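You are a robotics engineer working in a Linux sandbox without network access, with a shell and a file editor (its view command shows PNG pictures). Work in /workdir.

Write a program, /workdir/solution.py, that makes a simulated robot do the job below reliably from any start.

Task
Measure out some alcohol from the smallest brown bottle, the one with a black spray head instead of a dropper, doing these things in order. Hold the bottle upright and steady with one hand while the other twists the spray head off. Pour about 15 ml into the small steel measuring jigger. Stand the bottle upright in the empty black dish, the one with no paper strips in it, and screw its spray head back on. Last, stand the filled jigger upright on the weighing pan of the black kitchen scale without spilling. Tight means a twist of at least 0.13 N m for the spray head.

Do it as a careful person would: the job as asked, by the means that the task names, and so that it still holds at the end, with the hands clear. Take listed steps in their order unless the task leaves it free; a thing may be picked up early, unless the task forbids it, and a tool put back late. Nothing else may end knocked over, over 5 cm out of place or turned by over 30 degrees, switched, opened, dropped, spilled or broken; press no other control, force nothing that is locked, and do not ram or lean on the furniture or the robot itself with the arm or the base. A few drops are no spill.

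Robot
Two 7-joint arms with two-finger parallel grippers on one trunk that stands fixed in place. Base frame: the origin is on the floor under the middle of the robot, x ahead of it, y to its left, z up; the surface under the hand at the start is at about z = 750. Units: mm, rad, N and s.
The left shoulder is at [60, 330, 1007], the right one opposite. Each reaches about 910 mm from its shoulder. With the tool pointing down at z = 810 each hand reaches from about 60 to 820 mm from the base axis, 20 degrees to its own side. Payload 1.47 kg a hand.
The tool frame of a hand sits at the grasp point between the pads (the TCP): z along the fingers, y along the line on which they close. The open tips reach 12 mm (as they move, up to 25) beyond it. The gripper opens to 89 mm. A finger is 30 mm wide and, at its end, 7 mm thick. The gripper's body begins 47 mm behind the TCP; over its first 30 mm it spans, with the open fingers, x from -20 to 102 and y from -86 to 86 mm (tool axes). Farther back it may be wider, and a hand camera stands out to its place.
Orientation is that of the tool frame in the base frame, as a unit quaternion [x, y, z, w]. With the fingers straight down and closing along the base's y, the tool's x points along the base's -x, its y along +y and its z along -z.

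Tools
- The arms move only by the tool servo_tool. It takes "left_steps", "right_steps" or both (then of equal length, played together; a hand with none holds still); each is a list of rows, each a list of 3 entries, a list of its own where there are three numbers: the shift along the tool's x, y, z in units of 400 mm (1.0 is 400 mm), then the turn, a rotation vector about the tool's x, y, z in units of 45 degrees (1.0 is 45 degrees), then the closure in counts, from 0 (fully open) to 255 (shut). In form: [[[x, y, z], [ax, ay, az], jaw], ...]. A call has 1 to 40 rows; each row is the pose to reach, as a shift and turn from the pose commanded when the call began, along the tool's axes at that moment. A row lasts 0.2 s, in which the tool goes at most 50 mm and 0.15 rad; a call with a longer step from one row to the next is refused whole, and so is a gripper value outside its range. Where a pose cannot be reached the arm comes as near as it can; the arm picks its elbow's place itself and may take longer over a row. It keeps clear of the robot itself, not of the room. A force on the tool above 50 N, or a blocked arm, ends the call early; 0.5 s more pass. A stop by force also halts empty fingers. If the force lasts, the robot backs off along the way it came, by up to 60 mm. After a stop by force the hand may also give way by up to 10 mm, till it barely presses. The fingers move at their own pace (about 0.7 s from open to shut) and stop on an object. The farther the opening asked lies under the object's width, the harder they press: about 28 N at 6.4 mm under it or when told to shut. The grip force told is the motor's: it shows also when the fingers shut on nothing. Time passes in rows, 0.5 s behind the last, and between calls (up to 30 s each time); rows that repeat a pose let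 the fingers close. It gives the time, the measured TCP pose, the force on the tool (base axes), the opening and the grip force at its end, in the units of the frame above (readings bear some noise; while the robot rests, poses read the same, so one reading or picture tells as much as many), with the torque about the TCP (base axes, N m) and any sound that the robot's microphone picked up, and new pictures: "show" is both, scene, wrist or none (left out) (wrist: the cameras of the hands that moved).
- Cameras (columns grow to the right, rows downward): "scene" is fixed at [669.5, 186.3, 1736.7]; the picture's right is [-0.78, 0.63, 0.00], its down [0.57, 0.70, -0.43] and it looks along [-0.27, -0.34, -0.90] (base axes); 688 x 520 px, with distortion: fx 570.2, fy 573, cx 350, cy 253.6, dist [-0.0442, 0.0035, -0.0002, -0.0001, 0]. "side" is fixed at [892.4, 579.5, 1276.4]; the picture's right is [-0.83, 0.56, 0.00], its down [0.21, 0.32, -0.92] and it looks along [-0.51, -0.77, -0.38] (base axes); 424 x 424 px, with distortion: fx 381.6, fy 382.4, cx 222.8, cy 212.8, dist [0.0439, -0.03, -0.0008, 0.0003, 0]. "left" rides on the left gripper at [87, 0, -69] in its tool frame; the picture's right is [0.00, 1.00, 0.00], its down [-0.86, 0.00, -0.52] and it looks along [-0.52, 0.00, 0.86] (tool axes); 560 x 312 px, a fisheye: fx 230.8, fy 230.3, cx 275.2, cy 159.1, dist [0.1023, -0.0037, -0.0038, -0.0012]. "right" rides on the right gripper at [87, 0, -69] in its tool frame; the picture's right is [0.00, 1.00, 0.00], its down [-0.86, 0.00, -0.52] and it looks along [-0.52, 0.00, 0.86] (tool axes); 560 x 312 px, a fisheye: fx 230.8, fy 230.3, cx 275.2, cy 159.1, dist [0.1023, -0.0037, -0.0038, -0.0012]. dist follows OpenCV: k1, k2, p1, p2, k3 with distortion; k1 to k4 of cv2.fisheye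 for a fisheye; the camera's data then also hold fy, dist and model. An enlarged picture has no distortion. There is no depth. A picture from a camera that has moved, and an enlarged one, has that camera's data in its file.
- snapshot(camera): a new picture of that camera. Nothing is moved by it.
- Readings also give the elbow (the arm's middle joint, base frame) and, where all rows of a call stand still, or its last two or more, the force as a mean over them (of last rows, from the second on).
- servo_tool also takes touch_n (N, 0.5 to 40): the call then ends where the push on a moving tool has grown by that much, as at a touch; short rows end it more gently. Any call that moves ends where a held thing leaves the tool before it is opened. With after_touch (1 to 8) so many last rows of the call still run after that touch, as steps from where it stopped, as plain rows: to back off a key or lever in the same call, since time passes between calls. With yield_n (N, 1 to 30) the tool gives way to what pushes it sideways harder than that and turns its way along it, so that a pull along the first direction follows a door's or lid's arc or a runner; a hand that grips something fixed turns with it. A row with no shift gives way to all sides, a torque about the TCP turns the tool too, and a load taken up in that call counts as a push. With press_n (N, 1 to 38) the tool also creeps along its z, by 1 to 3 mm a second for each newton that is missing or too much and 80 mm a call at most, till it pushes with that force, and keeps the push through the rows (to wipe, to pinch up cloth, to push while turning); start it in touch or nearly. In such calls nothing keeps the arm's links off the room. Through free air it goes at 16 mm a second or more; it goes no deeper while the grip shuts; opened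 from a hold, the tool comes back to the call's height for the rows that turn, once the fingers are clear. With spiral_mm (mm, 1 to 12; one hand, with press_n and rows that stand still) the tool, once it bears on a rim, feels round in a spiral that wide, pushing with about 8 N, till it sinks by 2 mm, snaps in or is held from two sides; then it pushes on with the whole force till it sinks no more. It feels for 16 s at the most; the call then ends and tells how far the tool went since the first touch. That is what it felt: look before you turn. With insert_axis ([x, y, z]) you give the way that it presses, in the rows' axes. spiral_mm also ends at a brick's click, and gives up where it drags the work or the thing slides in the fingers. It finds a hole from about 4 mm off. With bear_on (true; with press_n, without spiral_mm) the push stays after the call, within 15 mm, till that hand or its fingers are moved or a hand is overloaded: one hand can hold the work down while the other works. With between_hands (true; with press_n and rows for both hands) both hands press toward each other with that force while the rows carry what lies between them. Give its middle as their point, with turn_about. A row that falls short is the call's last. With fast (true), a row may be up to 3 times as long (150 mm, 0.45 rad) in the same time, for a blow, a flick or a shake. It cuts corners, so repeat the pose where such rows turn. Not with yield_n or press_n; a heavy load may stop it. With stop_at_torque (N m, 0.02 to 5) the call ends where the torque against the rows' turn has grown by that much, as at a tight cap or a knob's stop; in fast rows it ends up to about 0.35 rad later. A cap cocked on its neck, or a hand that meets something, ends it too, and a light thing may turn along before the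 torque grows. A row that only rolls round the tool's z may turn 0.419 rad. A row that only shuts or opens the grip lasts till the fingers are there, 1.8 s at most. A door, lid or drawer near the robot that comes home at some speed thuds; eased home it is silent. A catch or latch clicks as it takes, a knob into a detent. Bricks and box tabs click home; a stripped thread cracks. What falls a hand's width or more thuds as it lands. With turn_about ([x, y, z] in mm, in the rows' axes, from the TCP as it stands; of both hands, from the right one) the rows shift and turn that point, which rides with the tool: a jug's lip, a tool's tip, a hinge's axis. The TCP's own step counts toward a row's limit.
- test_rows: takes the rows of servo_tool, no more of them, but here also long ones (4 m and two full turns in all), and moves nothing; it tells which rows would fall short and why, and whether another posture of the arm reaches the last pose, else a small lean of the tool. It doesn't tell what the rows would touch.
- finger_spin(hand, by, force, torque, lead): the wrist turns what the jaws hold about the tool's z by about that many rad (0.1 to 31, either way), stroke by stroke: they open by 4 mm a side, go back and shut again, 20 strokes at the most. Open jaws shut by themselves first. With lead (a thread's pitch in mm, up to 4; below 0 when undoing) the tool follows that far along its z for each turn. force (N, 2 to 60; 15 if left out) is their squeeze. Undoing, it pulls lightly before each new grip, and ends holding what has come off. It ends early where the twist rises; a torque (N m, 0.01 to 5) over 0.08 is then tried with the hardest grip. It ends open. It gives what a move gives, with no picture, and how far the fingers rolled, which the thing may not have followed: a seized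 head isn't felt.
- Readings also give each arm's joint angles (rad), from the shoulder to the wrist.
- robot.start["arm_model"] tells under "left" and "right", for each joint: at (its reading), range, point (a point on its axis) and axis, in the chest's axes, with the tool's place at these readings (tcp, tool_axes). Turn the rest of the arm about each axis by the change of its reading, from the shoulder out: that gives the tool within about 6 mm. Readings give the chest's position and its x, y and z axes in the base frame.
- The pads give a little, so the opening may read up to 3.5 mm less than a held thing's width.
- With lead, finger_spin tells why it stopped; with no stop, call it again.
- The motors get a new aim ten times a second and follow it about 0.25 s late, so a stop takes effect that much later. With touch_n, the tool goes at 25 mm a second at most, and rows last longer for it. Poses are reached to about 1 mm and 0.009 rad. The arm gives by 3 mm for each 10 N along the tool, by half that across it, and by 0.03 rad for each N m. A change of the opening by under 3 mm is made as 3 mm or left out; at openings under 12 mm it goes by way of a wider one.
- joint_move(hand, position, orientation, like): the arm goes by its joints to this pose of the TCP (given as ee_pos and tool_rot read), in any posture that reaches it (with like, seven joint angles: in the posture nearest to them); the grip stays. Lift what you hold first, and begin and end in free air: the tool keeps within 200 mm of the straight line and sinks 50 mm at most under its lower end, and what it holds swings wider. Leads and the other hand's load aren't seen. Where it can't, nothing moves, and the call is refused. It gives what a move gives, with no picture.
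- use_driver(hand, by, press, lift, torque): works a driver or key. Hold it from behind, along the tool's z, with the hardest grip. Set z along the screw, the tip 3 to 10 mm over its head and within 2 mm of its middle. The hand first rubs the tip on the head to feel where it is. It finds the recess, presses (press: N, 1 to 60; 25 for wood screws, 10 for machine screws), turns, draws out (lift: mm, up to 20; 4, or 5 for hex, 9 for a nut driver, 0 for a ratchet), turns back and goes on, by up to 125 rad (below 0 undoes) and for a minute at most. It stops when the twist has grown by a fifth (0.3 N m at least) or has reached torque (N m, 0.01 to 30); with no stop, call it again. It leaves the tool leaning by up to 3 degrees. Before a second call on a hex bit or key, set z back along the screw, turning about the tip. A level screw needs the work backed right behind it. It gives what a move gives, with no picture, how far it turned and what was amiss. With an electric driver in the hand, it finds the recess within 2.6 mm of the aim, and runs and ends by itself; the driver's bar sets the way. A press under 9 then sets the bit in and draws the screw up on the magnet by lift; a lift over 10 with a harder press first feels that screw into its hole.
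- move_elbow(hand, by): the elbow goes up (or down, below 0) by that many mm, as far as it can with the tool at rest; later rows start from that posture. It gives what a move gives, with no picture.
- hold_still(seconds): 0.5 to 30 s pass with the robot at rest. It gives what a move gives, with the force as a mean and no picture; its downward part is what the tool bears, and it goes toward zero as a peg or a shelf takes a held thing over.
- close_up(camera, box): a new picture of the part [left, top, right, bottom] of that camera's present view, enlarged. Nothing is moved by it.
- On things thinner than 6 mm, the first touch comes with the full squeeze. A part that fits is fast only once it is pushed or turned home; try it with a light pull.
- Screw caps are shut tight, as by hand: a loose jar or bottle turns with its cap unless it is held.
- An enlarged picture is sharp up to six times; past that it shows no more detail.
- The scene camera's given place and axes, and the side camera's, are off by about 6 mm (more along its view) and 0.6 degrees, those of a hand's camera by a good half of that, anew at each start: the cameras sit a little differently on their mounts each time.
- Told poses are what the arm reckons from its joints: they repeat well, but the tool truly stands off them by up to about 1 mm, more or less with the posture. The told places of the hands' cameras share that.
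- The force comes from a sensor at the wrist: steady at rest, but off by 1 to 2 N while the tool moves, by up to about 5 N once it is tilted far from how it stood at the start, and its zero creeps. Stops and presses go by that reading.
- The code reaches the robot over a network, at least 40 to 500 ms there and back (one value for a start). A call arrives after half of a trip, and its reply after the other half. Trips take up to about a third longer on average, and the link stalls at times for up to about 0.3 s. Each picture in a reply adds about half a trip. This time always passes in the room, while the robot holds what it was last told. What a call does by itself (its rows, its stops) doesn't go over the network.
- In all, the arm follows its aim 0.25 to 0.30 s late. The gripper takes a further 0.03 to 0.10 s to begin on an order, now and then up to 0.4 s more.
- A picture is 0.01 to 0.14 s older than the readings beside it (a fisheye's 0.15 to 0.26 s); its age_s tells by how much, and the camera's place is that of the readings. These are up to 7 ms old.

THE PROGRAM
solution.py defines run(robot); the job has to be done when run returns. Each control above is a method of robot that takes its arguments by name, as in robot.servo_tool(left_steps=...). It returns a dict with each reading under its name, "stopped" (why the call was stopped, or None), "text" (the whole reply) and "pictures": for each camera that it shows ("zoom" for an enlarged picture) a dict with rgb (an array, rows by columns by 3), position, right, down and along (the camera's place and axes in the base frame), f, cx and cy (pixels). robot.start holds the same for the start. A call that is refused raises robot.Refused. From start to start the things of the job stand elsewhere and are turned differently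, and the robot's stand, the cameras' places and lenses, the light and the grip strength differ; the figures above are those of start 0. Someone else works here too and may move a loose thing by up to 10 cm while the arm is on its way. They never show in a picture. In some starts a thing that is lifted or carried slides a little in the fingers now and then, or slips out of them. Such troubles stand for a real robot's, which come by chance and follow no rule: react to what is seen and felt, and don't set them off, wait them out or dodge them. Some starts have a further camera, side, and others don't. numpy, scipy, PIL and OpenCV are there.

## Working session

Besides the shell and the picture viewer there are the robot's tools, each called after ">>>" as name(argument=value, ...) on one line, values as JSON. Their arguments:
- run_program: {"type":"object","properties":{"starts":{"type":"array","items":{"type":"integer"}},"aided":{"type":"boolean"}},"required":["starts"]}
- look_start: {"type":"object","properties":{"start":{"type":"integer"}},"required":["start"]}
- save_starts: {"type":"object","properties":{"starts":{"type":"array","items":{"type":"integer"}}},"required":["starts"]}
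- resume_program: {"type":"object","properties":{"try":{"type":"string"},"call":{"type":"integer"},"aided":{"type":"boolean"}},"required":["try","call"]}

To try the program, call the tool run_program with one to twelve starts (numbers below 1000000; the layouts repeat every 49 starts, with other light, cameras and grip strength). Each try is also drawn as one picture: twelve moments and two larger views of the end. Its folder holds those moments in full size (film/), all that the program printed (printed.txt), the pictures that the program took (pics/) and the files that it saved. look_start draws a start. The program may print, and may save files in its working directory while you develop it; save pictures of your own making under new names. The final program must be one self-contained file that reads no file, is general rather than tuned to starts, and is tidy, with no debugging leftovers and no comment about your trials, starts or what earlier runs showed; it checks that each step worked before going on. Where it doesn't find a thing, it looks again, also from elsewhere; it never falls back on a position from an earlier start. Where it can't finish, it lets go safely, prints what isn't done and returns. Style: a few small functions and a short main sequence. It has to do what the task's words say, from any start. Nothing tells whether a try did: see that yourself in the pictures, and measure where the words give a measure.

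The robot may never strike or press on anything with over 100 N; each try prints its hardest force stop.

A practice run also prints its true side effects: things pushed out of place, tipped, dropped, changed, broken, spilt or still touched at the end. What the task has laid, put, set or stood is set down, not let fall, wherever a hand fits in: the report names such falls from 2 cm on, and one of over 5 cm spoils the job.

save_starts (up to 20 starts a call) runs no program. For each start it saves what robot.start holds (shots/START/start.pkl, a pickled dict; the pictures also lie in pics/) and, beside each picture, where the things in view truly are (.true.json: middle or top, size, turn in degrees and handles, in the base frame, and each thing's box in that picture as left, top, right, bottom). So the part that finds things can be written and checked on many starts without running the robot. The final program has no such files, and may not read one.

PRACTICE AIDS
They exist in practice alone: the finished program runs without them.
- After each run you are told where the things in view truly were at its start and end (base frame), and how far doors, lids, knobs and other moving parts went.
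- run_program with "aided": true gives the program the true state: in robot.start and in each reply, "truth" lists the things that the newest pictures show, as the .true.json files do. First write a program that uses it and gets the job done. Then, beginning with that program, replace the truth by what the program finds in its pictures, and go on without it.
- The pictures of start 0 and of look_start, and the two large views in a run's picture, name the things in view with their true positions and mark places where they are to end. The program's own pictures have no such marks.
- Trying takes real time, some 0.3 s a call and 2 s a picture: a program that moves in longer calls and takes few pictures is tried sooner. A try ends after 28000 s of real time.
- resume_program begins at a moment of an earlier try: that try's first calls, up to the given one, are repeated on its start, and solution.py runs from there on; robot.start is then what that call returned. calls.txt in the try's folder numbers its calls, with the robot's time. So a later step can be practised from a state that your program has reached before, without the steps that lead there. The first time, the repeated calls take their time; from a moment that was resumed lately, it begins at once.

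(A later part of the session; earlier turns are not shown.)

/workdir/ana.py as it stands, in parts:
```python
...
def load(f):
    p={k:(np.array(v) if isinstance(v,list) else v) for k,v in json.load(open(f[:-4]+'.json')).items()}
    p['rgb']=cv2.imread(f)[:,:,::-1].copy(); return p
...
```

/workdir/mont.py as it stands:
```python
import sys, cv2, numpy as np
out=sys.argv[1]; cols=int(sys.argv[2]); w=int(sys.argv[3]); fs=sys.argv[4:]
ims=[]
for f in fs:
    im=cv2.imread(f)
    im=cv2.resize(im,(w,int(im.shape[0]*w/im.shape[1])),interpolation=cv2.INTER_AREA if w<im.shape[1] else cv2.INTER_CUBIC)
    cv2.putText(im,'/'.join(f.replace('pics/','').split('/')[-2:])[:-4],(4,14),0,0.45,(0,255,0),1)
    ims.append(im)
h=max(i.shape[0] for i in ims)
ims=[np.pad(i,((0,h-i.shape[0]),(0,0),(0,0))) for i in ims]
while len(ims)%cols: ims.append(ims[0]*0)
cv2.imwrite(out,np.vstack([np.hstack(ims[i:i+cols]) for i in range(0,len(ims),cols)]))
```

View /workdir/v/a.jpg

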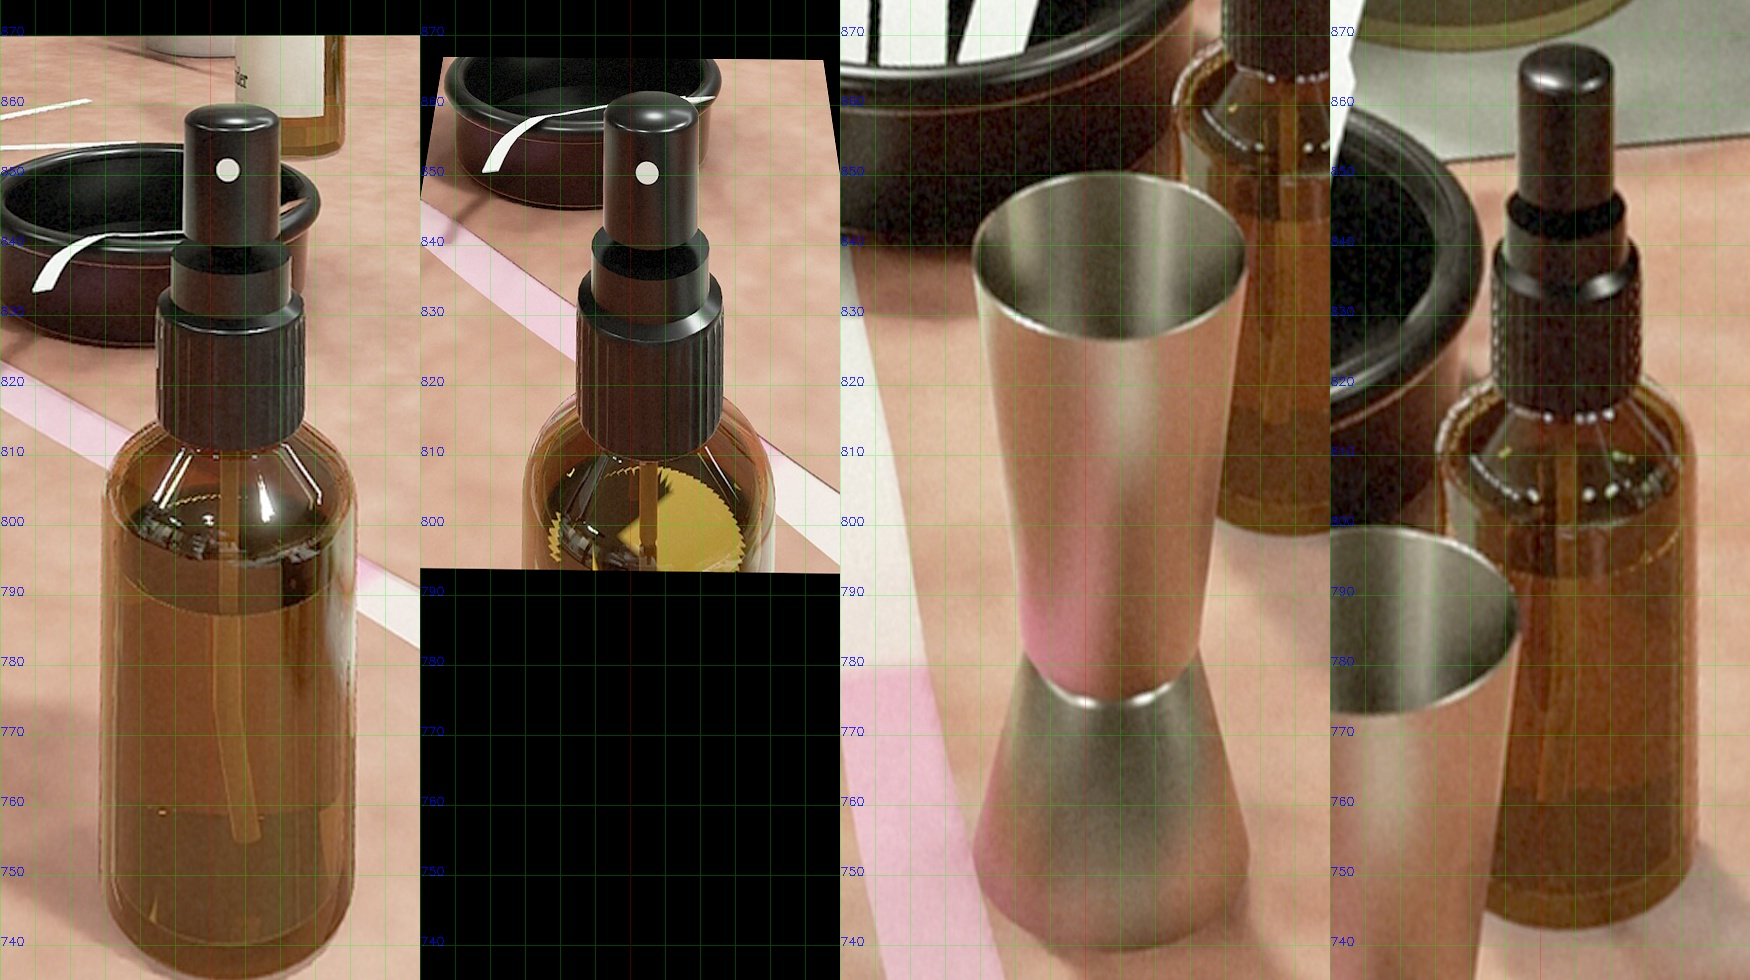

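```bash
cd /workdir
cat > lib1.py <<'E'
import numpy as np, cv2, json, pickle
from scipy.spatial.transform import Rotation as Rot
np.set_printoptions(precision=2,suppress=True,linewidth=170)
UP=np.array([0,0,1.]); TABLE=750.
def proj(p, X):
    X=np.asarray(X,float)
    R=np.array([p['right'],p['down'],p['along']]); c=(X.reshape(-1,3)-p['position'])@R.T
    K=np.array([[p['f'],0,p['cx']],[0,p.get('fy',p['f']),p['cy']],[0,0,1]])
    if p.get('model')=='fisheye':
        o=cv2.fisheye.projectPoints(c.reshape(-1,1,3),np.zeros(3),np.zeros(3),K,np.array(p['dist'],float))[0]
    else: o=cv2.projectPoints(c.reshape(-1,1,3),np.zeros(3),np.zeros(3),K,np.array(p.get('dist',[0,0,0,0,0]),float))[0]
    return o.reshape(X.shape[:-1]+(2,))
def turn(v): return Rot.from_rotvec(v).as_matrix()
def facing(az,phi):
    az,phi=np.radians([az,phi])
    z=np.array([np.cos(az)*np.cos(phi),np.sin(az)*np.cos(phi),-np.sin(phi)])
    y=np.array([np.sin(az),-np.cos(az),0])
    return np.column_stack([np.cross(y,z),y,z])
def between(a,b,step=40.,ang=0.13):
    rv=Rot.from_matrix(b[1]@a[1].T).as_rotvec(); d=b[0]-a[0]
    n=max(1,int(np.ceil(max(np.linalg.norm(d)/step,np.linalg.norm(rv)/ang))))
    return [(a[0]+d*i/n,turn(rv*i/n)@a[1]) for i in range(1,n+1)]
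class Kin:
    def __init__(s,start,h):
        m=start['arm_model'][h]; c=np.array(start['chest position'])
        s.at=np.array(m['at']); s.lo,s.hi=np.array(m['range']).T
        s.pt=np.array(m['point'])+c; s.ax=np.array(m['axis']); s.ax/=np.linalg.norm(s.ax,axis=1)[:,None]
        s.K=np.cross(np.eye(3)[None],s.ax[:,None]); s.KK=s.K@s.K
        s.tcp=np.array(m['tcp'])+c; s.R=Rot.from_matrix(np.array(m['tool_axes']).T).as_matrix()
    def fk(s,q):
        a=(np.atleast_2d(q)-s.at)[...,None,None]
        Q=np.eye(3)+np.sin(a)*s.K+(1-np.cos(a))*s.KK
        R=np.tile(np.eye(3),(len(a),1,1)); t=np.zeros((len(a),3)); P=[];A=[]
        for i in range(7):
            P.append(R@s.pt[i]+t); A.append(R@s.ax[i]); R=R@Q[:,i]; t=P[-1]-R@s.pt[i]
        return R@s.tcp+t,R@s.R,np.stack(P,1),np.stack(A,1)
    def ik(s,pose,q,n):
        for it in range(n+1):
            p0,R0,P,A=s.fk(q)
            e=np.hstack([(pose[0]-p0)/300,Rot.from_matrix(pose[1]@R0.transpose(0,2,1)).as_rotvec()])
            if it==n: return q,np.linalg.norm(e,axis=1),P
            Jt=np.concatenate([np.cross(A,p0[:,None]-P)/300,A],2)
            d=(Jt@np.linalg.solve(Jt.transpose(0,2,1)@Jt+1e-3*np.eye(6),e[...,None]))[...,0]
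            q=np.clip(q+d*np.minimum(1,0.4/(1e-9+np.abs(d).max(1,keepdims=True))),s.lo,s.hi)
    def rate(s,q,poses):
        """follow; returns worst margin and final q"""
        m=np.full(len(q),1.0); log=[]
        for a,b in zip([poses[0]]+poses,poses):
            for pose in between(a,b):
                q1,e,P=s.ik(pose,q,3)
                terms=[np.minimum(q1-s.lo,s.hi-q1).min(1)/0.4,(P[:,5,2]-TABLE-60)/80,(P[:,3,2]-TABLE-120)/80,(0.004-e)*400,(0.45-np.abs(q1-q).max(1))/0.2]
                m=np.minimum(m,np.min(terms,0)); q=q1
        return m,q
    def postures(s,pose,n=120):
        q=np.random.default_rng(0).uniform(s.lo,s.hi,(n,7))*0.8
        q,e,P=s.ik(pose,q,40)
        return q[e<1e-3]
class Arm:
    def __init__(s,robot,h):
        s.robot=robot; s.h=h; s.k=Kin(robot.start if 'arm_model' in robot.start else pickle.load(open('/workdir/shots/18/start.pkl','rb')),h); s.r=robot.start
        s.jaw=0 if s.r[h+'_gripper_force']<5 else 255
    def __getitem__(s,k): return np.array(s.r[s.h+'_'+k])
    @property
    def pose(s): return s['ee_pos'],Rot.from_quat(s['tool_rot']).as_matrix()
    def call(s,name,**k):
        s.r=getattr(s.robot,name)(**k); r=s.r
        print('t',r['t'],s.h[0],name[:6],s['ee_pos'],'F',s['ft_force'],'T',s['wrist_torque'],'w',s['opening'],s['gripper_force'],'q',s['joint angles'],r['stopped'] or '',*[l for l in r['text'].split('\n') if l.split(':')[0] not in r],*[(k,r[k]) for k in r if k not in s.robot.start and 'mean' not in k])
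        return r
    def width(s,w): s.jaw=float(np.clip((88.8-w)/88.8*255,0,255))
    def go(s,*poses,step=40.,ang=0.13,hold=1,**k):
        way=[]; a=s.pose
        for b in poses: way+=between(a,b,step,ang); a=b
        way+=[a]*hold
        for i in range(0,len(way),40):
            p0,R0=s.pose
            rows=[[(R0.T@(p-p0)/400).tolist(),(Rot.from_matrix(R0.T@R).as_rotvec()/(np.pi/4)).tolist(),s.jaw] for p,R in way[i:i+40]]
            r=s.call('servo_tool',**{s.h+'_steps':rows},**k)
            if r['stopped']: break
        p,R=s.pose; e=np.linalg.norm(p-a[0]),Rot.from_matrix(R.T@a[1]).magnitude()
        if e[0]>1.5 or e[1]>0.015: print('    SHORT',p-a[0],round(e[1],3))
        return r
    def shift(s,d,**k):
        p,R=s.pose; return s.go((p+d,R),**k)
    def grip(s,w):
        s.width(w); return s.call('servo_tool',**{s.h+'_steps':[[[0,0,0],[0,0,0],s.jaw]]*2})
    def enter(s,poses):
        q=s.k.postures(poses[0]); m,_=s.k.rate(q,poses)
        i=np.argmax(m-0.05*np.linalg.norm(q-s['joint angles'],axis=1)); print('   plan',round(m[i],2),q[i])
        s.call('joint_move',hand=s.h,position=poses[0][0].tolist(),orientation=Rot.from_matrix(poses[0][1]).as_quat().tolist(),like=q[i].tolist())
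    def zoom(s,X,half):
        p,R=s.pose; a=dict(position=p+R@[87,0,-69],right=R@[0,1,0],down=R@[-.856,0,-.517],along=R@[-.517,0,.856],f=230.8,fy=230.3,cx=275.2,cy=159.1,dist=[0.1023,-0.0037,-0.0038,-0.0012],model='fisheye')
        return zoom(s.robot,s.h,a,X,half,(312,560))
def zoom(robot,cam,a,X,half,shape=None):
    u,v=proj(a,X); H,W=shape or a['rgb'].shape[:2]
    u=np.clip(u,half,W-half); v=np.clip(v,half,H-half)
    return robot.close_up(camera=cam,box=[int(u-half),int(v-half),int(u+half),int(v+half)])['pictures']['zoom']
def at(xy,z,R,d=0,back=0): return np.array([xy[0],xy[1],z])-R[:,2]*(d+back),R
def truth(r,*names):
    for t in r.get('truth',[]):
        if t['name'] in names: print('   TRUTH',t)
E
cat > body.py <<'E'
def run(robot):
    L,Rr=Arm(robot,'left'),Arm(robot,'right')
    T={t['name']:t for t in robot.start['truth']}
    B,J,D=[np.array(T[n]['centre'][:2]) for n in ('spray bottle','jigger','empty dish')]
    S=np.array(T['kitchen scale pan']['top'][:2]); disp=[S[0]-100,S[1],768]
    sc=robot.start['pictures']['scene']
    R=facing(-20,30); R2=facing(-50,30)
    way=[at(J,880,R,5,80),at(J,786,R,5,60),at(J,786,R,5),at(J,830,R,5),at(S,830,R2,5),at(S,804,R2,5),at(S,804,R2,5,70),at(S,950,R2,5,70)]
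    L.enter(way); L.width(60); L.go(way[1]); L.zoom([*J,795],90); L.go(way[2]); L.grip(0); L.go(*way[3:5]); L.zoom([*S,850],110)
    L.go(at(S,809,R2,5)); L.go(at(S,800,R2,5),touch_n=3,step=2); L.grip(60); L.go(*way[6:],show='both'); truth(L.r,'jigger')
    L.zoom(disp,40)
    L.enter([(np.array([450,250,1050.]),facing(-60,90))])
    R=facing(45,15); W=np.array([540,-120.]); R2=facing(80,15)
    way=[at(B,900,R,8,80),at(B,790,R,8,60),at(B,790,R,8),at(B,820,R,8),at(W,820,R2,8),at(W,790,R2,8),at(S,900,R2,8)]
    Rr.enter(way); Rr.width(64); Rr.go(way[1]); Rr.go(way[2]); Rr.grip(0); Rr.go(*way[3:5]); Rr.go(at(W,795,R2,8)); Rr.go(at(W,786,R2,8),touch_n=3,step=2,show='both'); truth(Rr.r,'spray bottle','spray head')
    Rr.zoom([*W,820],110)
    R=facing(80,90)
    way=[at(W,950,R),at(W,842,R)]+[at(W,842,facing(80+a,90)) for a in (-45,45)]
    L.enter(way); L.width(36); L.go(at(W,900,R),show='both'); L.zoom([*W,830],60)
    L.go(at(W,843,R),touch_n=5,step=4,show='both'); L.zoom([*W,830],80)
    for a in (-30,-60,-90,0,30,60,0): L.go(at(W,843,facing(80+a,90)))
    L.grip(0); truth(L.r,'spray bottle','spray head')
E
cat lib1.py body.py > solution.py
```

```text
(no output)
```

>>> run_program(starts=[18], aided=true)

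```text
start 18: the program ran to its end; ended at 65 s after 34 calls; force stops 0; side effects: spray is still touched; spray/cap is still touched; picture: runs/007_start18/film.png
truly, at the start (base frame, mm): spray bottle middle [725.0, -94.0, 790.0], turned -50.0 degrees; jigger middle [723.0, 147.0, 793.0], turned -90.0 degrees; empty dish middle [365.0, -169.0, 765.0], turned 89.0 degrees; kitchen scale pan top [388.0, 180.0, 768.0], turned -90.0 degrees; kitchen scale middle [370.0, 180.0, 759.0], turned -90.0 degrees; kitchen scale tare button middle [284.0, 125.0, 769.0], slid to -0.0 (shut 0.0, open 2.0); record card middle [598.0, 164.0, 751.0], turned -88.0 degrees
truly, at the end (base frame, mm): spray bottle middle [540.0, -120.0, 790.0], turned -15.0 degrees; jigger middle [398.0, 181.0, 811.0], turned -140.0 degrees; empty dish middle [365.0, -169.0, 765.0], turned 89.0 degrees; kitchen scale pan top [388.0, 180.0, 768.0], turned -90.0 degrees; spray button middle [540.0, -120.0, 854.0], slid to -0.0 (shut 0.0, open 4.0); spray head middle [540.0, -120.0, 801.0], turned -15.0 degrees; scent strip middle [733.0, -249.0, 783.0], turned -120.0 degrees; dish with the black cherry strip middle [768.0, -211.0, 765.0], turned -90.0 degrees; paper straw middle [695.0, 66.0, 754.0], turned -92.0 degrees; scent strip middle [762.0, -253.0, 779.0], turned -100.0 degrees; scent strip middle [775.0, -255.0, 780.0], turned -97.0 degrees; candle jar middle [689.0, -351.0, 798.0], turned -20.0 degrees; scent strip middle [789.0, -227.0, 755.0], turned -112.0 degrees; wipe sachet middle [759.0, 67.0, 751.0], turned 172.0 degrees; record card middle [598.0, 164.0, 751.0], turned -88.0 degrees; metal sheet middle [629.0, -438.0, 751.0], turned -93.0 degrees
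truly, parts that move: kitchen scale tare button slides from 0 (shut) to 2 (open) mm: -0 at the start, -0 to -0 on the way, -0 at the end; spray button slides from 0 (shut) to 4 (open) mm: -0 at the start, -0 to -0 on the way, -0 at the end
0.1 q [-1.95 -0.86  2.3   1.05  0.61  1.46  1.88] 
t 42.2 l servo_ [ 539.6 -120.   900.5] F [-0.1 -0.3  0. ] T [ 0.05 -0.03  0.01] w 36.0 0.1 q [-1.9  -0.89  2.29  1.17  0.64  1.34  1.84]  ("left joints allow a turn about the tool's z of", [5.061, -1.222])
t 46.9 l servo_ [ 540.7 -119.2  842.8] F [-0.2 -0.2  0. ] T [ 0.04 -0.03  0.01] w 36.0 0.1 q [-1.9  -0.95  2.33  1.24  0.67  1.22  1.83]  ("left joints allow a turn about the tool's z of", [5.061, -1.396])
t 49.6 l servo_ [ 539.5 -119.7  843.3] F [-0.4  0.2  0.3] T [-0.03 -0.06  0.01] w 36.0 0.0 q [-1.94 -0.9   2.42  1.25  0.59  1.19  1.34]  ("left joints allow a turn about the tool's z of", [4.538, -1.92])
t 51.5 l servo_ [ 541.9 -119.   843. ] F [ 1.8  1.6 -0.6] T [-0.05  0.08  0.11] w 36.0 0.0 q [-2.   -0.87  2.52  1.25  0.51  1.17  0.84]  ("left joints allow a turn about the tool's z of", [4.014, -2.443])
    SHORT [1.9 1.  0. ] 0.01
t 53.5 l servo_ [ 546.3 -115.9  844.5] F [14.7  0.1 -1. ] T [0.11 0.66 0.88] w 35.6 0.0 q [-2.05 -0.87  2.57  1.23  0.46  1.18  0.37]  ("left joints allow a turn about the tool's z of", [3.491, -2.793])
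    SHORT [6.3 4.1 1.5] 0.032
t 57.0 l servo_ [ 532.2 -125.5  841.8] F [-0.3 -0.1 -0.1] T [ 0.02 -0.05  0.  ] w 36.0 0.1 q [-1.87 -0.93  2.34  1.28  0.65  1.19  1.81]  ("left joints allow a turn about the tool's z of", [5.061, -1.396])
    SHORT [-7.8 -5.5 -1.2] 0.032
t 58.9 l servo_ [ 540.1 -119.6  842.6] F [-0.3 -0.2  0. ] T [ 0.04 -0.04  0.  ] w 36.0 0.1 q [-1.85 -0.98  2.24  1.24  0.75  1.25  2.31]  ("left joints allow a turn about the tool's z of", [5.585, -0.873])
t 60.9 l servo_ [ 539.6 -119.4  842.8] F [-2.7  2.7  0.1] T [-0.14 -0.18 -0.15] w 36.0 0.0 q [-1.83 -1.01  2.18  1.24  0.81  1.27  2.81]  ("left joints allow a turn about the tool's z of", [6.109, -0.349])
t 63.7 l servo_ [ 540.3 -120.5  843.6] F [-0.3 -0.2  0.1] T [ 0.05 -0.04  0.  ] w 36.0 0.0 q [-1.9  -0.95  2.32  1.23  0.69  1.24  1.83]  ("left joints allow a turn about the tool's z of", [5.061, -1.222])
t 65.1 l servo_ [ 540.1 -120.5  843.5] F [-1.1  0.   0.2] T [ 0.04 -0.01  0.01] w 22.0 27.9 q [-1.9  -0.95  2.32  1.23  0.69  1.24  1.83]  ("left joints allow a turn about the tool's z of", [5.061, -1.222])
   TRUTH {'name': 'spray bottle', 'centre': [540.0, -120.0, 790.0], 'size': [38.0, 38.0, 80.0], 'yaw': -15.0, 'tilt': 0, 'foot_top_z': [750.0, 830.0]}
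   TRUTH {'name': 'spray head', 'centre': [540.0, -120.0, 801.0], 'size': [22.0, 22.0, 82.0], 'yaw': -15.0, 'tilt': 0, 'foot_top_z': [760.0, 843.0]}
```

```bash
cd /workdir; sed -e 's/("left joints.*//; s/("right joints.*//' runs/007_start18/printed.txt | head -32 | cut -c1-230; cat runs/007_start18/calls.txt | cut -c1-100 | tail -5; python3 mont.py v/a.jpg 4 480 $(ls runs/007_start18/pics/*.png | grep -v 000_ | grep -v 'left\|right')
```

```text
   plan 0.67 [-1.16  1.57  1.59  2.23 -2.41  0.87  1.05]
t 4.9 l joint_ [653.5 172.4 922.7] F [-0.6  0.   1.2] T [0.09 0.09 0.04] w 88.8 0.0 q [-1.16  1.53  1.57  2.23 -2.4   0.85  1.08] 
t 6.5 l servo_ [670.2 165.6 817.8] F [-0.8  0.1  1.5] T [0.1  0.12 0.04] w 60.0 0.1 q [-1.09  1.68  1.38  2.1  -2.68  0.77  1.14]  
t 8.3 l servo_ [718.6 148.7 788.6] F [-0.7  0.1  1.4] T [0.09 0.11 0.03] w 60.0 0.1 q [-0.93  1.74  1.37  1.87 -2.7   0.7   1.12]  
t 9.9 l servo_ [718.8 148.8 788.8] F [-0.8  0.1  1.8] T [0.13 0.12 0.06] w 30.4 28.4 q [-0.92  1.73  1.37  1.87 -2.69  0.7   1.12]  
t 13.1 l servo_ [384.5 183.6 831.6] F [-0.6  0.2  0.2] T [ 0.06 -0.01  0.06] w 30.4 27.3 q [-1.77  1.29  1.15  2.78 -2.67  0.16  0.86]  
t 14.7 l servo_ [385.7 183.9 811.2] F [-0.8  0.3  0.2] T [ 0.06 -0.02  0.06] w 30.4 28.3 q [-1.75  1.33  1.08  2.75 -2.71  0.18  0.84]  
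t 16.5 l servo_ [385.5 182.9 806.8] F [-0.4  0.1  0.8] T [ 0.08 -0.02  0.06] w 30.4 27.7 q [-1.74  1.35  1.06  2.74 -2.73  0.19  0.83] stopped in row 5 (left hand): the force on the tool changed by as much as was asked; the comman
    SHORT [ 0.28 -0.42  4.3 ] 0.003
t 18.1 l servo_ [385.4 182.9 806.8] F [-0.5  0.1  0.8] T [0.08 0.01 0.05] w 60.0 0.0 q [-1.74  1.35  1.06  2.74 -2.73  0.19  0.83]  
t 19.3 l servo_ [356.7 216.8 831.7] F [-0.7  0.1  0.6] T [ 0.07 -0.03  0.07] w 60.0 0.2 q [-1.94  1.18  1.11  2.82 -2.69  0.    0.8 ]  ('left hand out of reach, approached as far as the arm can', "row 2 (row 2: the arm would meet 
    SHORT [  10.45  -12.96 -155.8 ] 0.007
   TRUTH {'name': 'jigger', 'centre': [388.0, 180.0, 811.0], 'size': [40.0, 40.0, 85.0], 'yaw': -121.0, 'tilt': 0, 'foot_top_z': [768.0, 853.0]}
   plan 1.0 [-1.27  1.04  2.12  2.01 -0.85  1.77 -0.09]
t 23.1 l joint_ [ 449.4  249.8 1050. ] F [ 0.  -0.3 -0.5] T [ 0.04 -0.01  0.01] w 60.0 0.0 q [-1.29  1.02  2.12  2.01 -0.83  1.75 -0.1 ] 
   plan 0.91 [ 0.82  0.44 -0.77  2.16  2.27  1.04 -2.42]
t 27.0 r joint_ [ 665.1 -154.1  922.7] F [-3.4  0.7  3.1] T [-0.35  0.2  -0.41] w 88.8 0.0 q [ 0.79  0.43 -0.73  2.15  2.26  1.02 -2.43] 
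t 28.6 r servo_ [ 678.4 -140.6  808. ] F [-3.2  0.6  3.4] T [-0.38  0.23 -0.38] w 64.0 0.0 q [ 0.7   0.77 -0.62  2.05  2.48  1.2  -2.54]  
t 30.0 r servo_ [719.9 -98.9 791.4] F [-3.5  0.4  3.2] T [-0.35  0.21 -0.38] w 64.0 0.0 q [ 0.69  0.9  -0.57  1.83  2.54  1.11 -2.49]  
t 31.6 r servo_ [719.7 -99.1 791.4] F [-3.6  0.4  3.2] T [-0.34  0.22 -0.38] w 37.2 27.7 q [ 0.69  0.9  -0.57  1.83  2.54  1.1  -2.49]  
t 33.8 r servo_ [ 538.7 -127.   822.9] F [-2.6  0.5  1.9] T [-0.45 -0.01 -0.35] w 37.2 28.0 q [ 0.64  0.68 -0.72  2.19  1.83  1.62 -2.66]  
t 35.0 r servo_ [ 537.9 -127.9  796.5] F [-2.7  0.3  1.8] T [-0.43 -0.02 -0.36] w 37.2 27.8 q [ 0.6   0.75 -0.68  2.16  1.85  1.65 -2.69]  
t 36.8 r servo_ [ 539.7 -128.   791.2] F [-2.3  0.6  3.1] T [-0.48 -0.05 -0.36] w 37.2 28.2 q [ 0.61  0.78 -0.69  2.15  1.87  1.67 -2.69] stopped in row 5 (right hand): the force on the tool changed by as much as was asked; the co
    SHORT [ 1.04 -0.39  3.13] 0.004
   TRUTH {'name': 'spray bottle', 'centre': [541.0, -120.0, 790.0], 'size': [38.0, 38.0, 80.0], 'yaw': -14.0, 'tilt': 0, 'foot_top_z': [750.0, 830.0]}
   TRUTH {'name': 'spray head', 'centre': [541.0, -120.0, 801.0], 'size': [22.0, 22.0, 82.0], 'yaw': -14.0, 'tilt': 0, 'foot_top_z': [760.0, 843.0]}
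   plan 1.0 [-1.98 -0.83  2.37  1.06  0.55  1.44  1.91]
t 40.8 l joint_ [ 539.9 -120.4  949.4] F [-0.5 -0.6  0.1] T [ 0.08 -0.09  0.  ] w 60.0 0.1 q [-1.95 -0.86  2.3   1.05  0.61  1.46  1.88] 
t 42.2 l servo_ [ 539.6 -120.   900.5] F [-0.1 -0.3  0. ] T [ 0.05 -0.03  0.01] w 36.0 0.1 q [-1.9  -0.89  2.29  1.17  0.64  1.34  1.84]  
t 46.9 l servo_ [ 540.7 -119.2  842.8] F [-0.2 -0.2  0. ] T [ 0.04 -0.03  0.01] w 36.0 0.1 q [-1.9  -0.95  2.33  1.24  0.67  1.22  1.83]  
t 49.6 l servo_ [ 539.5 -119.7  843.3] F [-0.4  0.2  0.3] T [-0.03 -0.06  0.01] w 36.0 0.0 q [-1.94 -0.9   2.42  1.25  0.59  1.19  1.34]  
t 51.5 l servo_ [ 541.9 -119.   843. ] F [ 1.8  1.6 -0.6] T [-0.05  0.08  0.11] w 36.0 0.0 q [-2.   -0.87  2.52  1.25  0.51  1.17  0.84]  
30 57.0 s servo_tool
31 58.9 s servo_tool
32 60.9 s servo_tool
33 63.7 s servo_tool
34 65.1 s servo_tool
```

View /workdir/v/a.jpg

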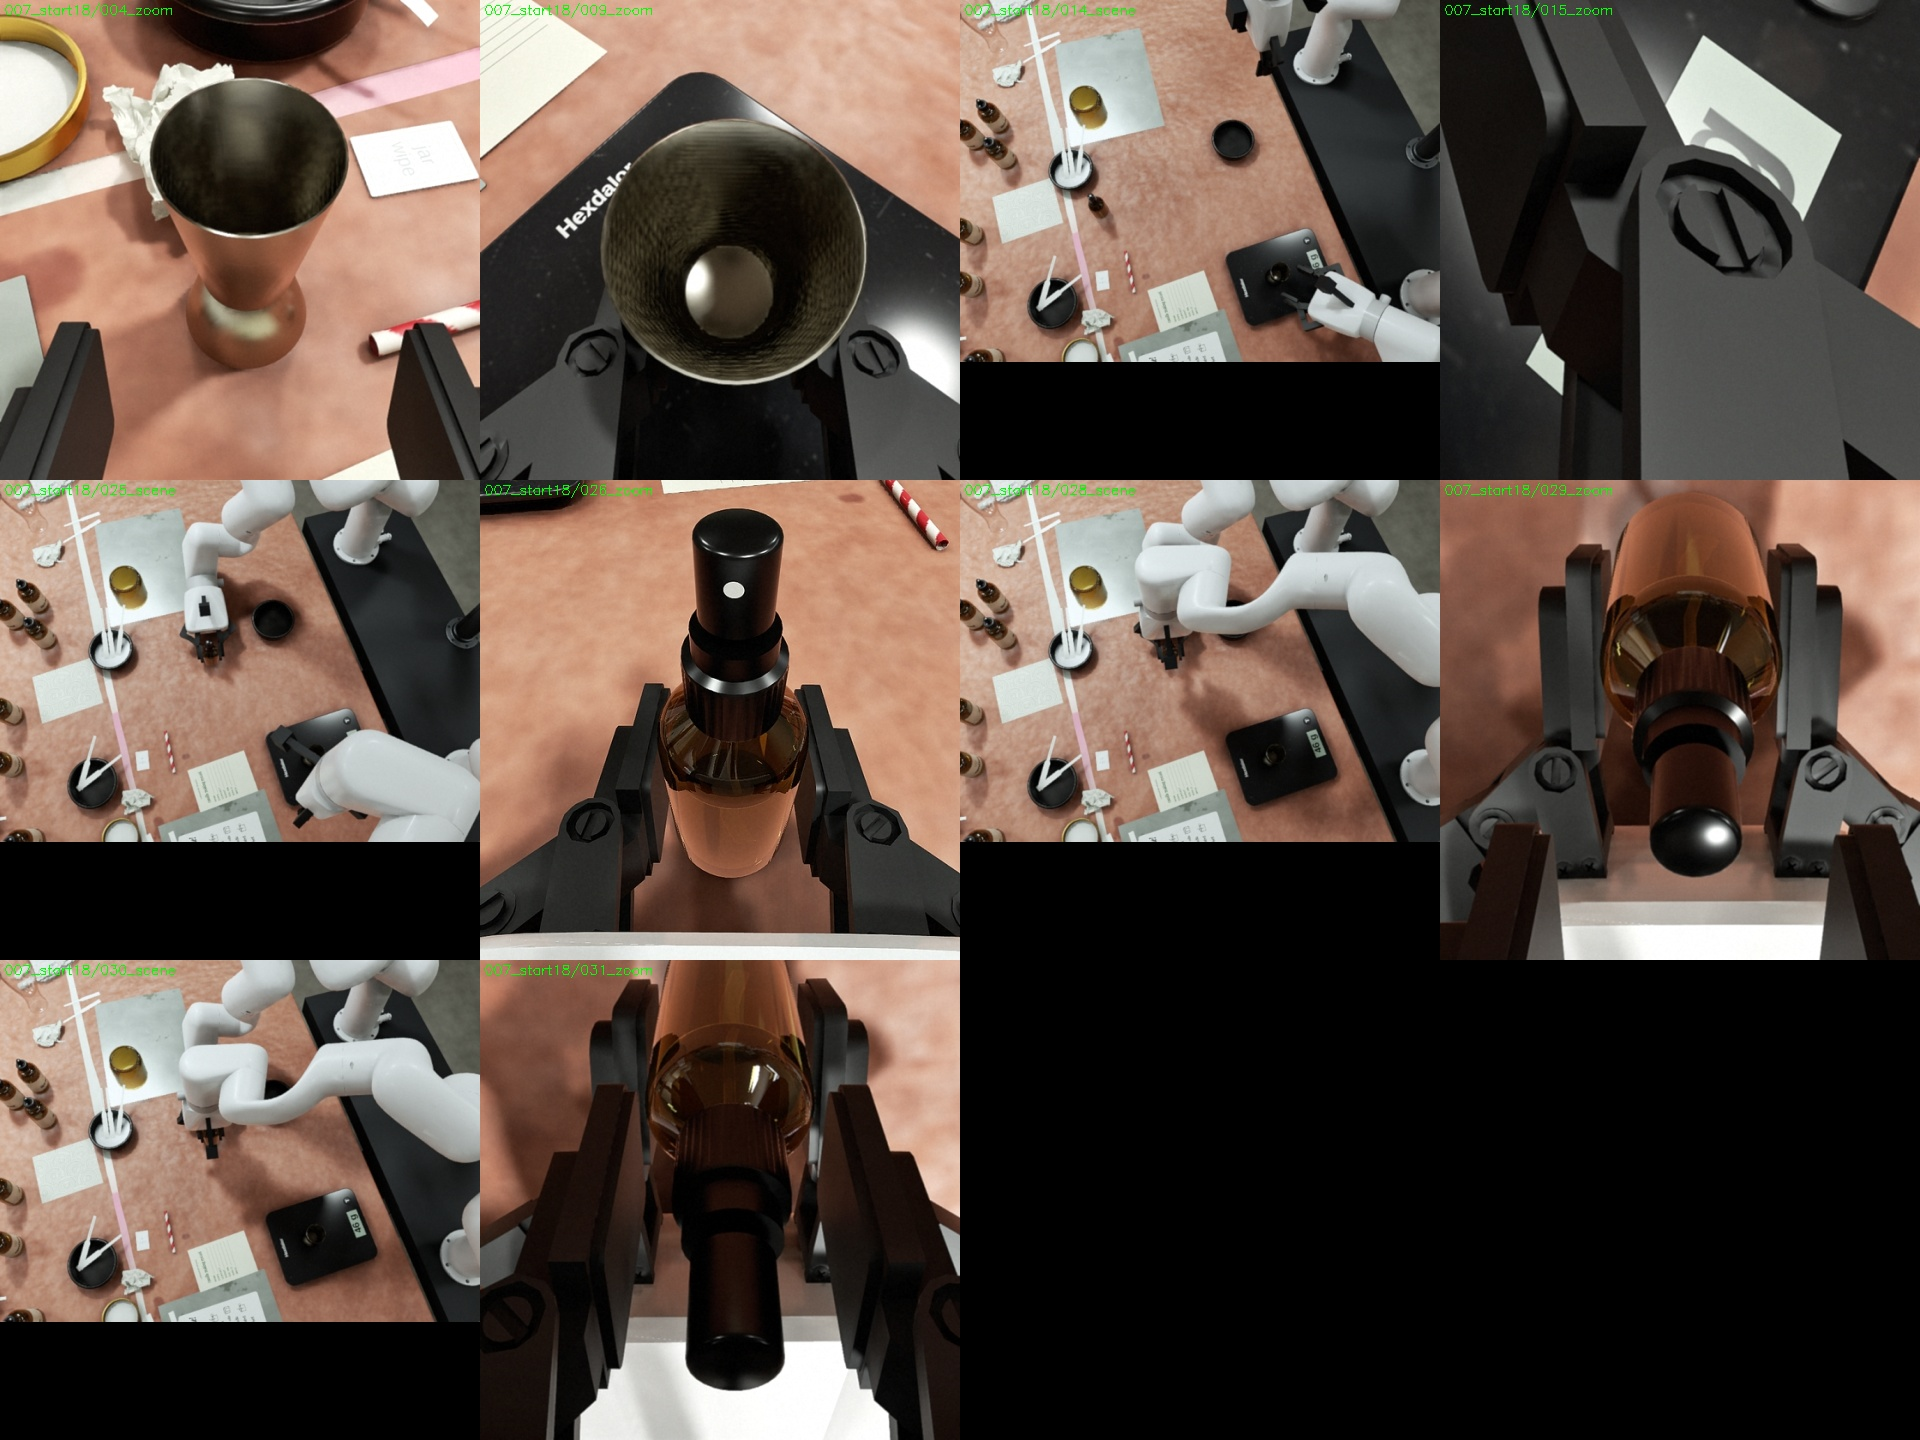

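```bash
cd /workdir; grep -o "left hand out of reach.*" runs/007_start18/printed.txt
python3 - <<'E'
s=open('lib1.py').read()
s=s.replace("if k not in s.robot.start and 'mean' not in k]","if k not in s.robot.start and 'mean' not in k and 'allow' not in k]")
open('lib1.py','w').write(s)
E
cat > body.py <<'E'
def run(robot):
    L,Rr=Arm(robot,'left'),Arm(robot,'right')
    W=np.array([540,-120.]); z=843
    def P(a,z): return at(W,z,facing(80+a,90))
    for i in range(16):
        L.grip(30); L.go(P(-35,z),ang=0.3); L.grip(0); L.go(P(0,z+0.2),ang=0.2); L.go(P(35,z+0.5),ang=0.2); 
        L.go(P(35,z+2.5),hold=2); truth(L.r,'spray head')
        if L['ft_force'][2]>-1.5: break
        z+=0.3
    L.go(P(0,z+12),step=4,touch_n=5); truth(L.r,'spray head')
    L.zoom([*W,830],70); Rr.zoom([*W,830],70)
    L.go(P(0,z+40),step=4,touch_n=5); truth(L.r,'spray head')
    L.zoom([*W,830],70); Rr.zoom([*W,830],70)
    L.go(P(0,z+85),step=4,touch_n=5); truth(L.r,'spray head')
    L.zoom([*W,845],45); Rr.zoom([*W,835],70)
E
cat lib1.py body.py > solution.py
```

```text
left hand out of reach, approached as far as the arm can', "row 2 (row 2: the arm would meet the robot's body; short by 19.0 mm and 0.0 rad)") ("left joints allow a turn about the tool's z of", [4.363, -1.92])
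```

>>> resume_program(try="007_start18", call=34, aided=true)

```text
start 18: the program ran to its end; ended at 134 s after 45 calls; force stops 0; side effects: spray is still touched; spray/cap is still touched; picture: runs/008_start18/film.png
truly, at the start (base frame, mm): spray bottle middle [725.0, -94.0, 790.0], turned -50.0 degrees; jigger middle [723.0, 147.0, 793.0], turned -90.0 degrees; empty dish middle [365.0, -169.0, 765.0], turned 89.0 degrees; kitchen scale pan top [388.0, 180.0, 768.0], turned -90.0 degrees; kitchen scale middle [370.0, 180.0, 759.0], turned -90.0 degrees; kitchen scale tare button middle [284.0, 125.0, 769.0], slid to -0.0 (shut 0.0, open 2.0); record card middle [598.0, 164.0, 751.0], turned -88.0 degrees
truly, at the end (base frame, mm): spray bottle middle [540.0, -120.0, 790.0], turned -15.0 degrees; jigger middle [398.0, 181.0, 811.0], turned -140.0 degrees; empty dish middle [365.0, -169.0, 765.0], turned 89.0 degrees; kitchen scale pan top [388.0, 180.0, 768.0], turned -90.0 degrees; spray button middle [540.0, -121.0, 942.0], slid to -0.0 (shut 0.0, open 4.0); spray head middle [540.0, -121.0, 889.0], turned 10.0 degrees; scent strip middle [733.0, -249.0, 783.0], turned -120.0 degrees; dish with the black cherry strip middle [768.0, -211.0, 765.0], turned -90.0 degrees; paper straw middle [695.0, 66.0, 754.0], turned -92.0 degrees; scent strip middle [762.0, -253.0, 779.0], turned -100.0 degrees; scent strip middle [775.0, -255.0, 780.0], turned -97.0 degrees; candle jar middle [689.0, -351.0, 798.0], turned -20.0 degrees; scent strip middle [789.0, -227.0, 755.0], turned -112.0 degrees; wipe sachet middle [759.0, 67.0, 751.0], turned 172.0 degrees; record card middle [598.0, 164.0, 751.0], turned -88.0 degrees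; metal sheet middle [629.0, -438.0, 751.0], turned -93.0 degrees
truly, parts that move: kitchen scale tare button slides from 0 (shut) to 2 (open) mm: -0 at the start, -0 to -0 on the way, -0 at the end; spray button slides from 0 (shut) to 4 (open) mm: -0 at the start, -0 to -0 on the way, -0 at the end
.9 q [-1.94 -0.91  2.41  1.25  0.6   1.2   1.25] 
t 110.7 l servo_ [ 539.9 -120.   844.6] F [-0.3 -0.4  0.1] T [ 0.04 -0.05  0.  ] w 22.0 27.4 q [-1.89 -0.94  2.33  1.24  0.68  1.23  1.83] 
t 112.5 l servo_ [ 540.  -119.9  844.9] F [-0.7 -0.6  0. ] T [ 0.03 -0.09  0.02] w 22.0 27.7 q [-1.86 -0.98  2.25  1.24  0.75  1.26  2.4 ] 
t 113.9 l servo_ [ 540.1 -120.1  844.9] F [-0.3 -0.7 -2. ] T [ 0.02 -0.1  -0.02] w 22.0 27.9 q [-1.86 -0.98  2.25  1.24  0.75  1.26  2.4 ] 
    SHORT [ 0.1 -0.1 -1.8] 0.0
   TRUTH {'name': 'spray head', 'centre': [540.0, -120.0, 805.0], 'size': [22.0, 22.0, 82.0], 'yaw': -24.0, 'tilt': 0, 'foot_top_z': [764.0, 846.0]}
t 115.3 l servo_ [ 540.  -119.9  846.7] F [-0.4 -0.3 -0.1] T [ 0.05 -0.06  0.  ] w 30.0 0.0 q [-1.86 -0.98  2.25  1.23  0.75  1.26  2.4 ] 
t 117.3 l servo_ [ 540.6 -120.   844.3] F [-0.2 -0.2  0. ] T [ 0.04 -0.03  0.  ] w 30.0 0.1 q [-1.93 -0.91  2.41  1.25  0.6   1.19  1.24] 
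t 118.7 l servo_ [ 540.5 -119.9  844.4] F [-0.7  0.   0. ] T [ 0.08 -0.03  0.  ] w 22.0 27.8 q [-1.93 -0.91  2.41  1.25  0.6   1.19  1.24] 
t 120.5 l servo_ [ 540.3 -119.8  844.5] F [-0.2 -0.2  0.1] T [ 0.03 -0.03  0.  ] w 22.0 28.3 q [-1.89 -0.95  2.32  1.25  0.68  1.23  1.81] 
t 122.3 l servo_ [ 539.8 -119.7  844.6] F [-0.5 -0.2  0.2] T [ 0.03 -0.06  0.  ] w 22.0 28.3 q [-1.86 -0.98  2.24  1.23  0.76  1.26  2.4 ] 
t 123.7 l servo_ [ 539.8 -119.9  847.4] F [-0.6  0.   0. ] T [ 0.01 -0.09  0.  ] w 22.0 27.9 q [-1.86 -0.98  2.24  1.23  0.76  1.27  2.4 ] 
   TRUTH {'name': 'spray head', 'centre': [540.0, -120.0, 808.0], 'size': [22.0, 22.0, 82.0], 'yaw': 46.0, 'tilt': 0, 'foot_top_z': [766.0, 849.0]}
t 125.7 l servo_ [ 540.2 -120.7  856.6] F [-0.3 -0.4 -0.2] T [ 0.06 -0.03  0.  ] w 22.0 27.9 q [-1.9  -0.93  2.33  1.23  0.66  1.25  1.83] 
   TRUTH {'name': 'spray head', 'centre': [540.0, -121.0, 816.0], 'size': [22.0, 22.0, 82.0], 'yaw': 10.0, 'tilt': 0, 'foot_top_z': [775.0, 858.0]}
t 128.9 l servo_ [ 540.4 -119.8  884.4] F [-0.5  0.   0. ] T [ 0.01 -0.08  0.  ] w 22.0 28.0 q [-1.9  -0.9   2.31  1.19  0.64  1.3   1.84] 
   TRUTH {'name': 'spray head', 'centre': [540.0, -120.0, 844.0], 'size': [22.0, 22.0, 82.0], 'yaw': 10.0, 'tilt': 0, 'foot_top_z': [803.0, 885.0]}
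t 133.1 l servo_ [ 539.8 -120.5  929.7] F [-0.4  0.1 -0.2] T [-0.01 -0.07  0.01] w 22.0 28.3 q [-1.93 -0.88  2.28  1.09  0.63  1.43  1.87] 
   TRUTH {'name': 'spray head', 'centre': [539.0, -121.0, 890.0], 'size': [22.0, 22.0, 82.0], 'yaw': 10.0, 'tilt': 1, 'foot_top_z': [848.0, 931.0]}
```

```bash
cd /workdir; sed -e 's/ q \[[^]]*\]//; s/.name.: .spray head., .centre.://; s/.size.: [^]]*\]//' runs/008_start18/printed.txt | grep -v 'w 30' | head -34 | cut -c1-130;  python3 mont.py v/a.jpg 3 560 $(ls runs/008_start18/pics/*zoom.png | tail -6)
```

```text
t 69.5 l servo_ [ 540.  -120.2  843.2] F [ 0.3 -0.6  0. ] T [ 0.01 -0.02 -0.01] w 22.0 27.9 
t 71.3 l servo_ [ 540.  -120.2  843.5] F [-0.5 -0.3  2.5] T [ 0.06 -0.04  0.03] w 22.0 27.9 
t 73.2 l servo_ [ 540.  -120.3  843.7] F [-0.2 -0.4  2.7] T [ 0.    0.03 -0.01] w 22.0 27.8 
t 74.5 l servo_ [ 539.8 -119.8  843.9] F [ 0.3 -1.5 -1.7] T [-0.02 -0.08  0.01] w 22.0 28.2 
    SHORT [-0.2  0.2 -1.6] 0.003
   TRUTH { [540.0, -120.0, 802.0], , 'yaw': 56.0, 'tilt': 0, 'foot_top_z': [761.0, 843.0]}
t 79.3 l servo_ [ 539.7 -119.7  843.2] F [ 0.7 -0.5 -0.2] T [ 0.02 -0.04  0.  ] w 22.0 27.3 
t 81.2 l servo_ [ 539.9 -119.9  843.5] F [-0.1 -0.3  0.3] T [ 0.01 -0.06  0.01] w 22.0 27.8 
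t 83.0 l servo_ [ 540.  -120.1  843.8] F [-0.1 -0.4  0.2] T [ 0.02 -0.07  0.01] w 22.0 27.8 
t 84.4 l servo_ [ 540.3 -120.2  844.3] F [ 0.  -0.3 -3.1] T [ 0.02 -0.15 -0.01] w 22.0 27.7 
    SHORT [ 0.3 -0.2 -1.5] 0.005
   TRUTH { [540.0, -120.0, 803.0], , 'yaw': 126.0, 'tilt': 0, 'foot_top_z': [762.0, 844.0]}
t 89.2 l servo_ [ 540.  -119.7  843.8] F [ 0.8 -0.5  0.2] T [ 0.   -0.05  0.  ] w 21.6 28.4 
t 91.0 l servo_ [ 540.2 -120.   844.2] F [ 0.2 -0.5  0. ] T [ 0.02 -0.07  0.  ] w 21.6 27.9 
t 92.8 l servo_ [ 540.  -119.9  844.3] F [-0.5 -0.1  2.5] T [ 0.05 -0.03 -0.01] w 21.6 27.5 
t 94.3 l servo_ [ 539.8 -119.8  844.5] F [ 0.5 -0.7 -1.8] T [0.09 0.07 0.03] w 21.6 27.7 
    SHORT [-0.2  0.2 -1.6] 0.006
   TRUTH { [540.0, -120.0, 803.0], , 'yaw': -164.0, 'tilt': 0, 'foot_top_z': [762.0, 845.0]}
t 99.1 l servo_ [ 540.1 -120.5  843.9] F [-0.6  0.5  0. ] T [ 0.02 -0.03  0.01] w 21.6 27.9 
t 100.9 l servo_ [ 540.1 -120.4  844.2] F [-0.1 -0.2 -0.2] T [ 0.   -0.01  0.  ] w 21.6 28.1 
t 102.7 l servo_ [ 540.  -119.9  844.6] F [-0.3 -1.2  0.1] T [-0.08  0.02  0.01] w 21.6 27.4 
t 104.1 l servo_ [ 540.  -119.9  844.9] F [ 0.1 -1.1 -1.8] T [-0.02 -0.08  0.01] w 21.6 28.3 
    SHORT [ 0.   0.1 -1.5] 0.0
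   TRUTH { [540.0, -120.0, 804.0], , 'yaw': -94.0, 'tilt': 0, 'foot_top_z': [763.0, 845.0]}
t 108.9 l servo_ [ 539.8 -120.2  844.3] F [-0.3 -0.3  0. ] T [ 0.03 -0.07  0.  ] w 22.0 27.9 
t 110.7 l servo_ [ 539.9 -120.   844.6] F [-0.3 -0.4  0.1] T [ 0.04 -0.05  0.  ] w 22.0 27.4 
t 112.5 l servo_ [ 540.  -119.9  844.9] F [-0.7 -0.6  0. ] T [ 0.03 -0.09  0.02] w 22.0 27.7 
t 113.9 l servo_ [ 540.1 -120.1  844.9] F [-0.3 -0.7 -2. ] T [ 0.02 -0.1  -0.02] w 22.0 27.9 
    SHORT [ 0.1 -0.1 -1.8] 0.0
   TRUTH { [540.0, -120.0, 805.0], , 'yaw': -24.0, 'tilt': 0, 'foot_top_z': [764.0, 846.0]}
t 118.7 l servo_ [ 540.5 -119.9  844.4] F [-0.7  0.   0. ] T [ 0.08 -0.03  0.  ] w 22.0 27.8 
t 120.5 l servo_ [ 540.3 -119.8  844.5] F [-0.2 -0.2  0.1] T [ 0.03 -0.03  0.  ] w 22.0 28.3 
t 122.3 l servo_ [ 539.8 -119.7  844.6] F [-0.5 -0.2  0.2] T [ 0.03 -0.06  0.  ] w 22.0 28.3 
t 123.7 l servo_ [ 539.8 -119.9  847.4] F [-0.6  0.   0. ] T [ 0.01 -0.09  0.  ] w 22.0 27.9 
```

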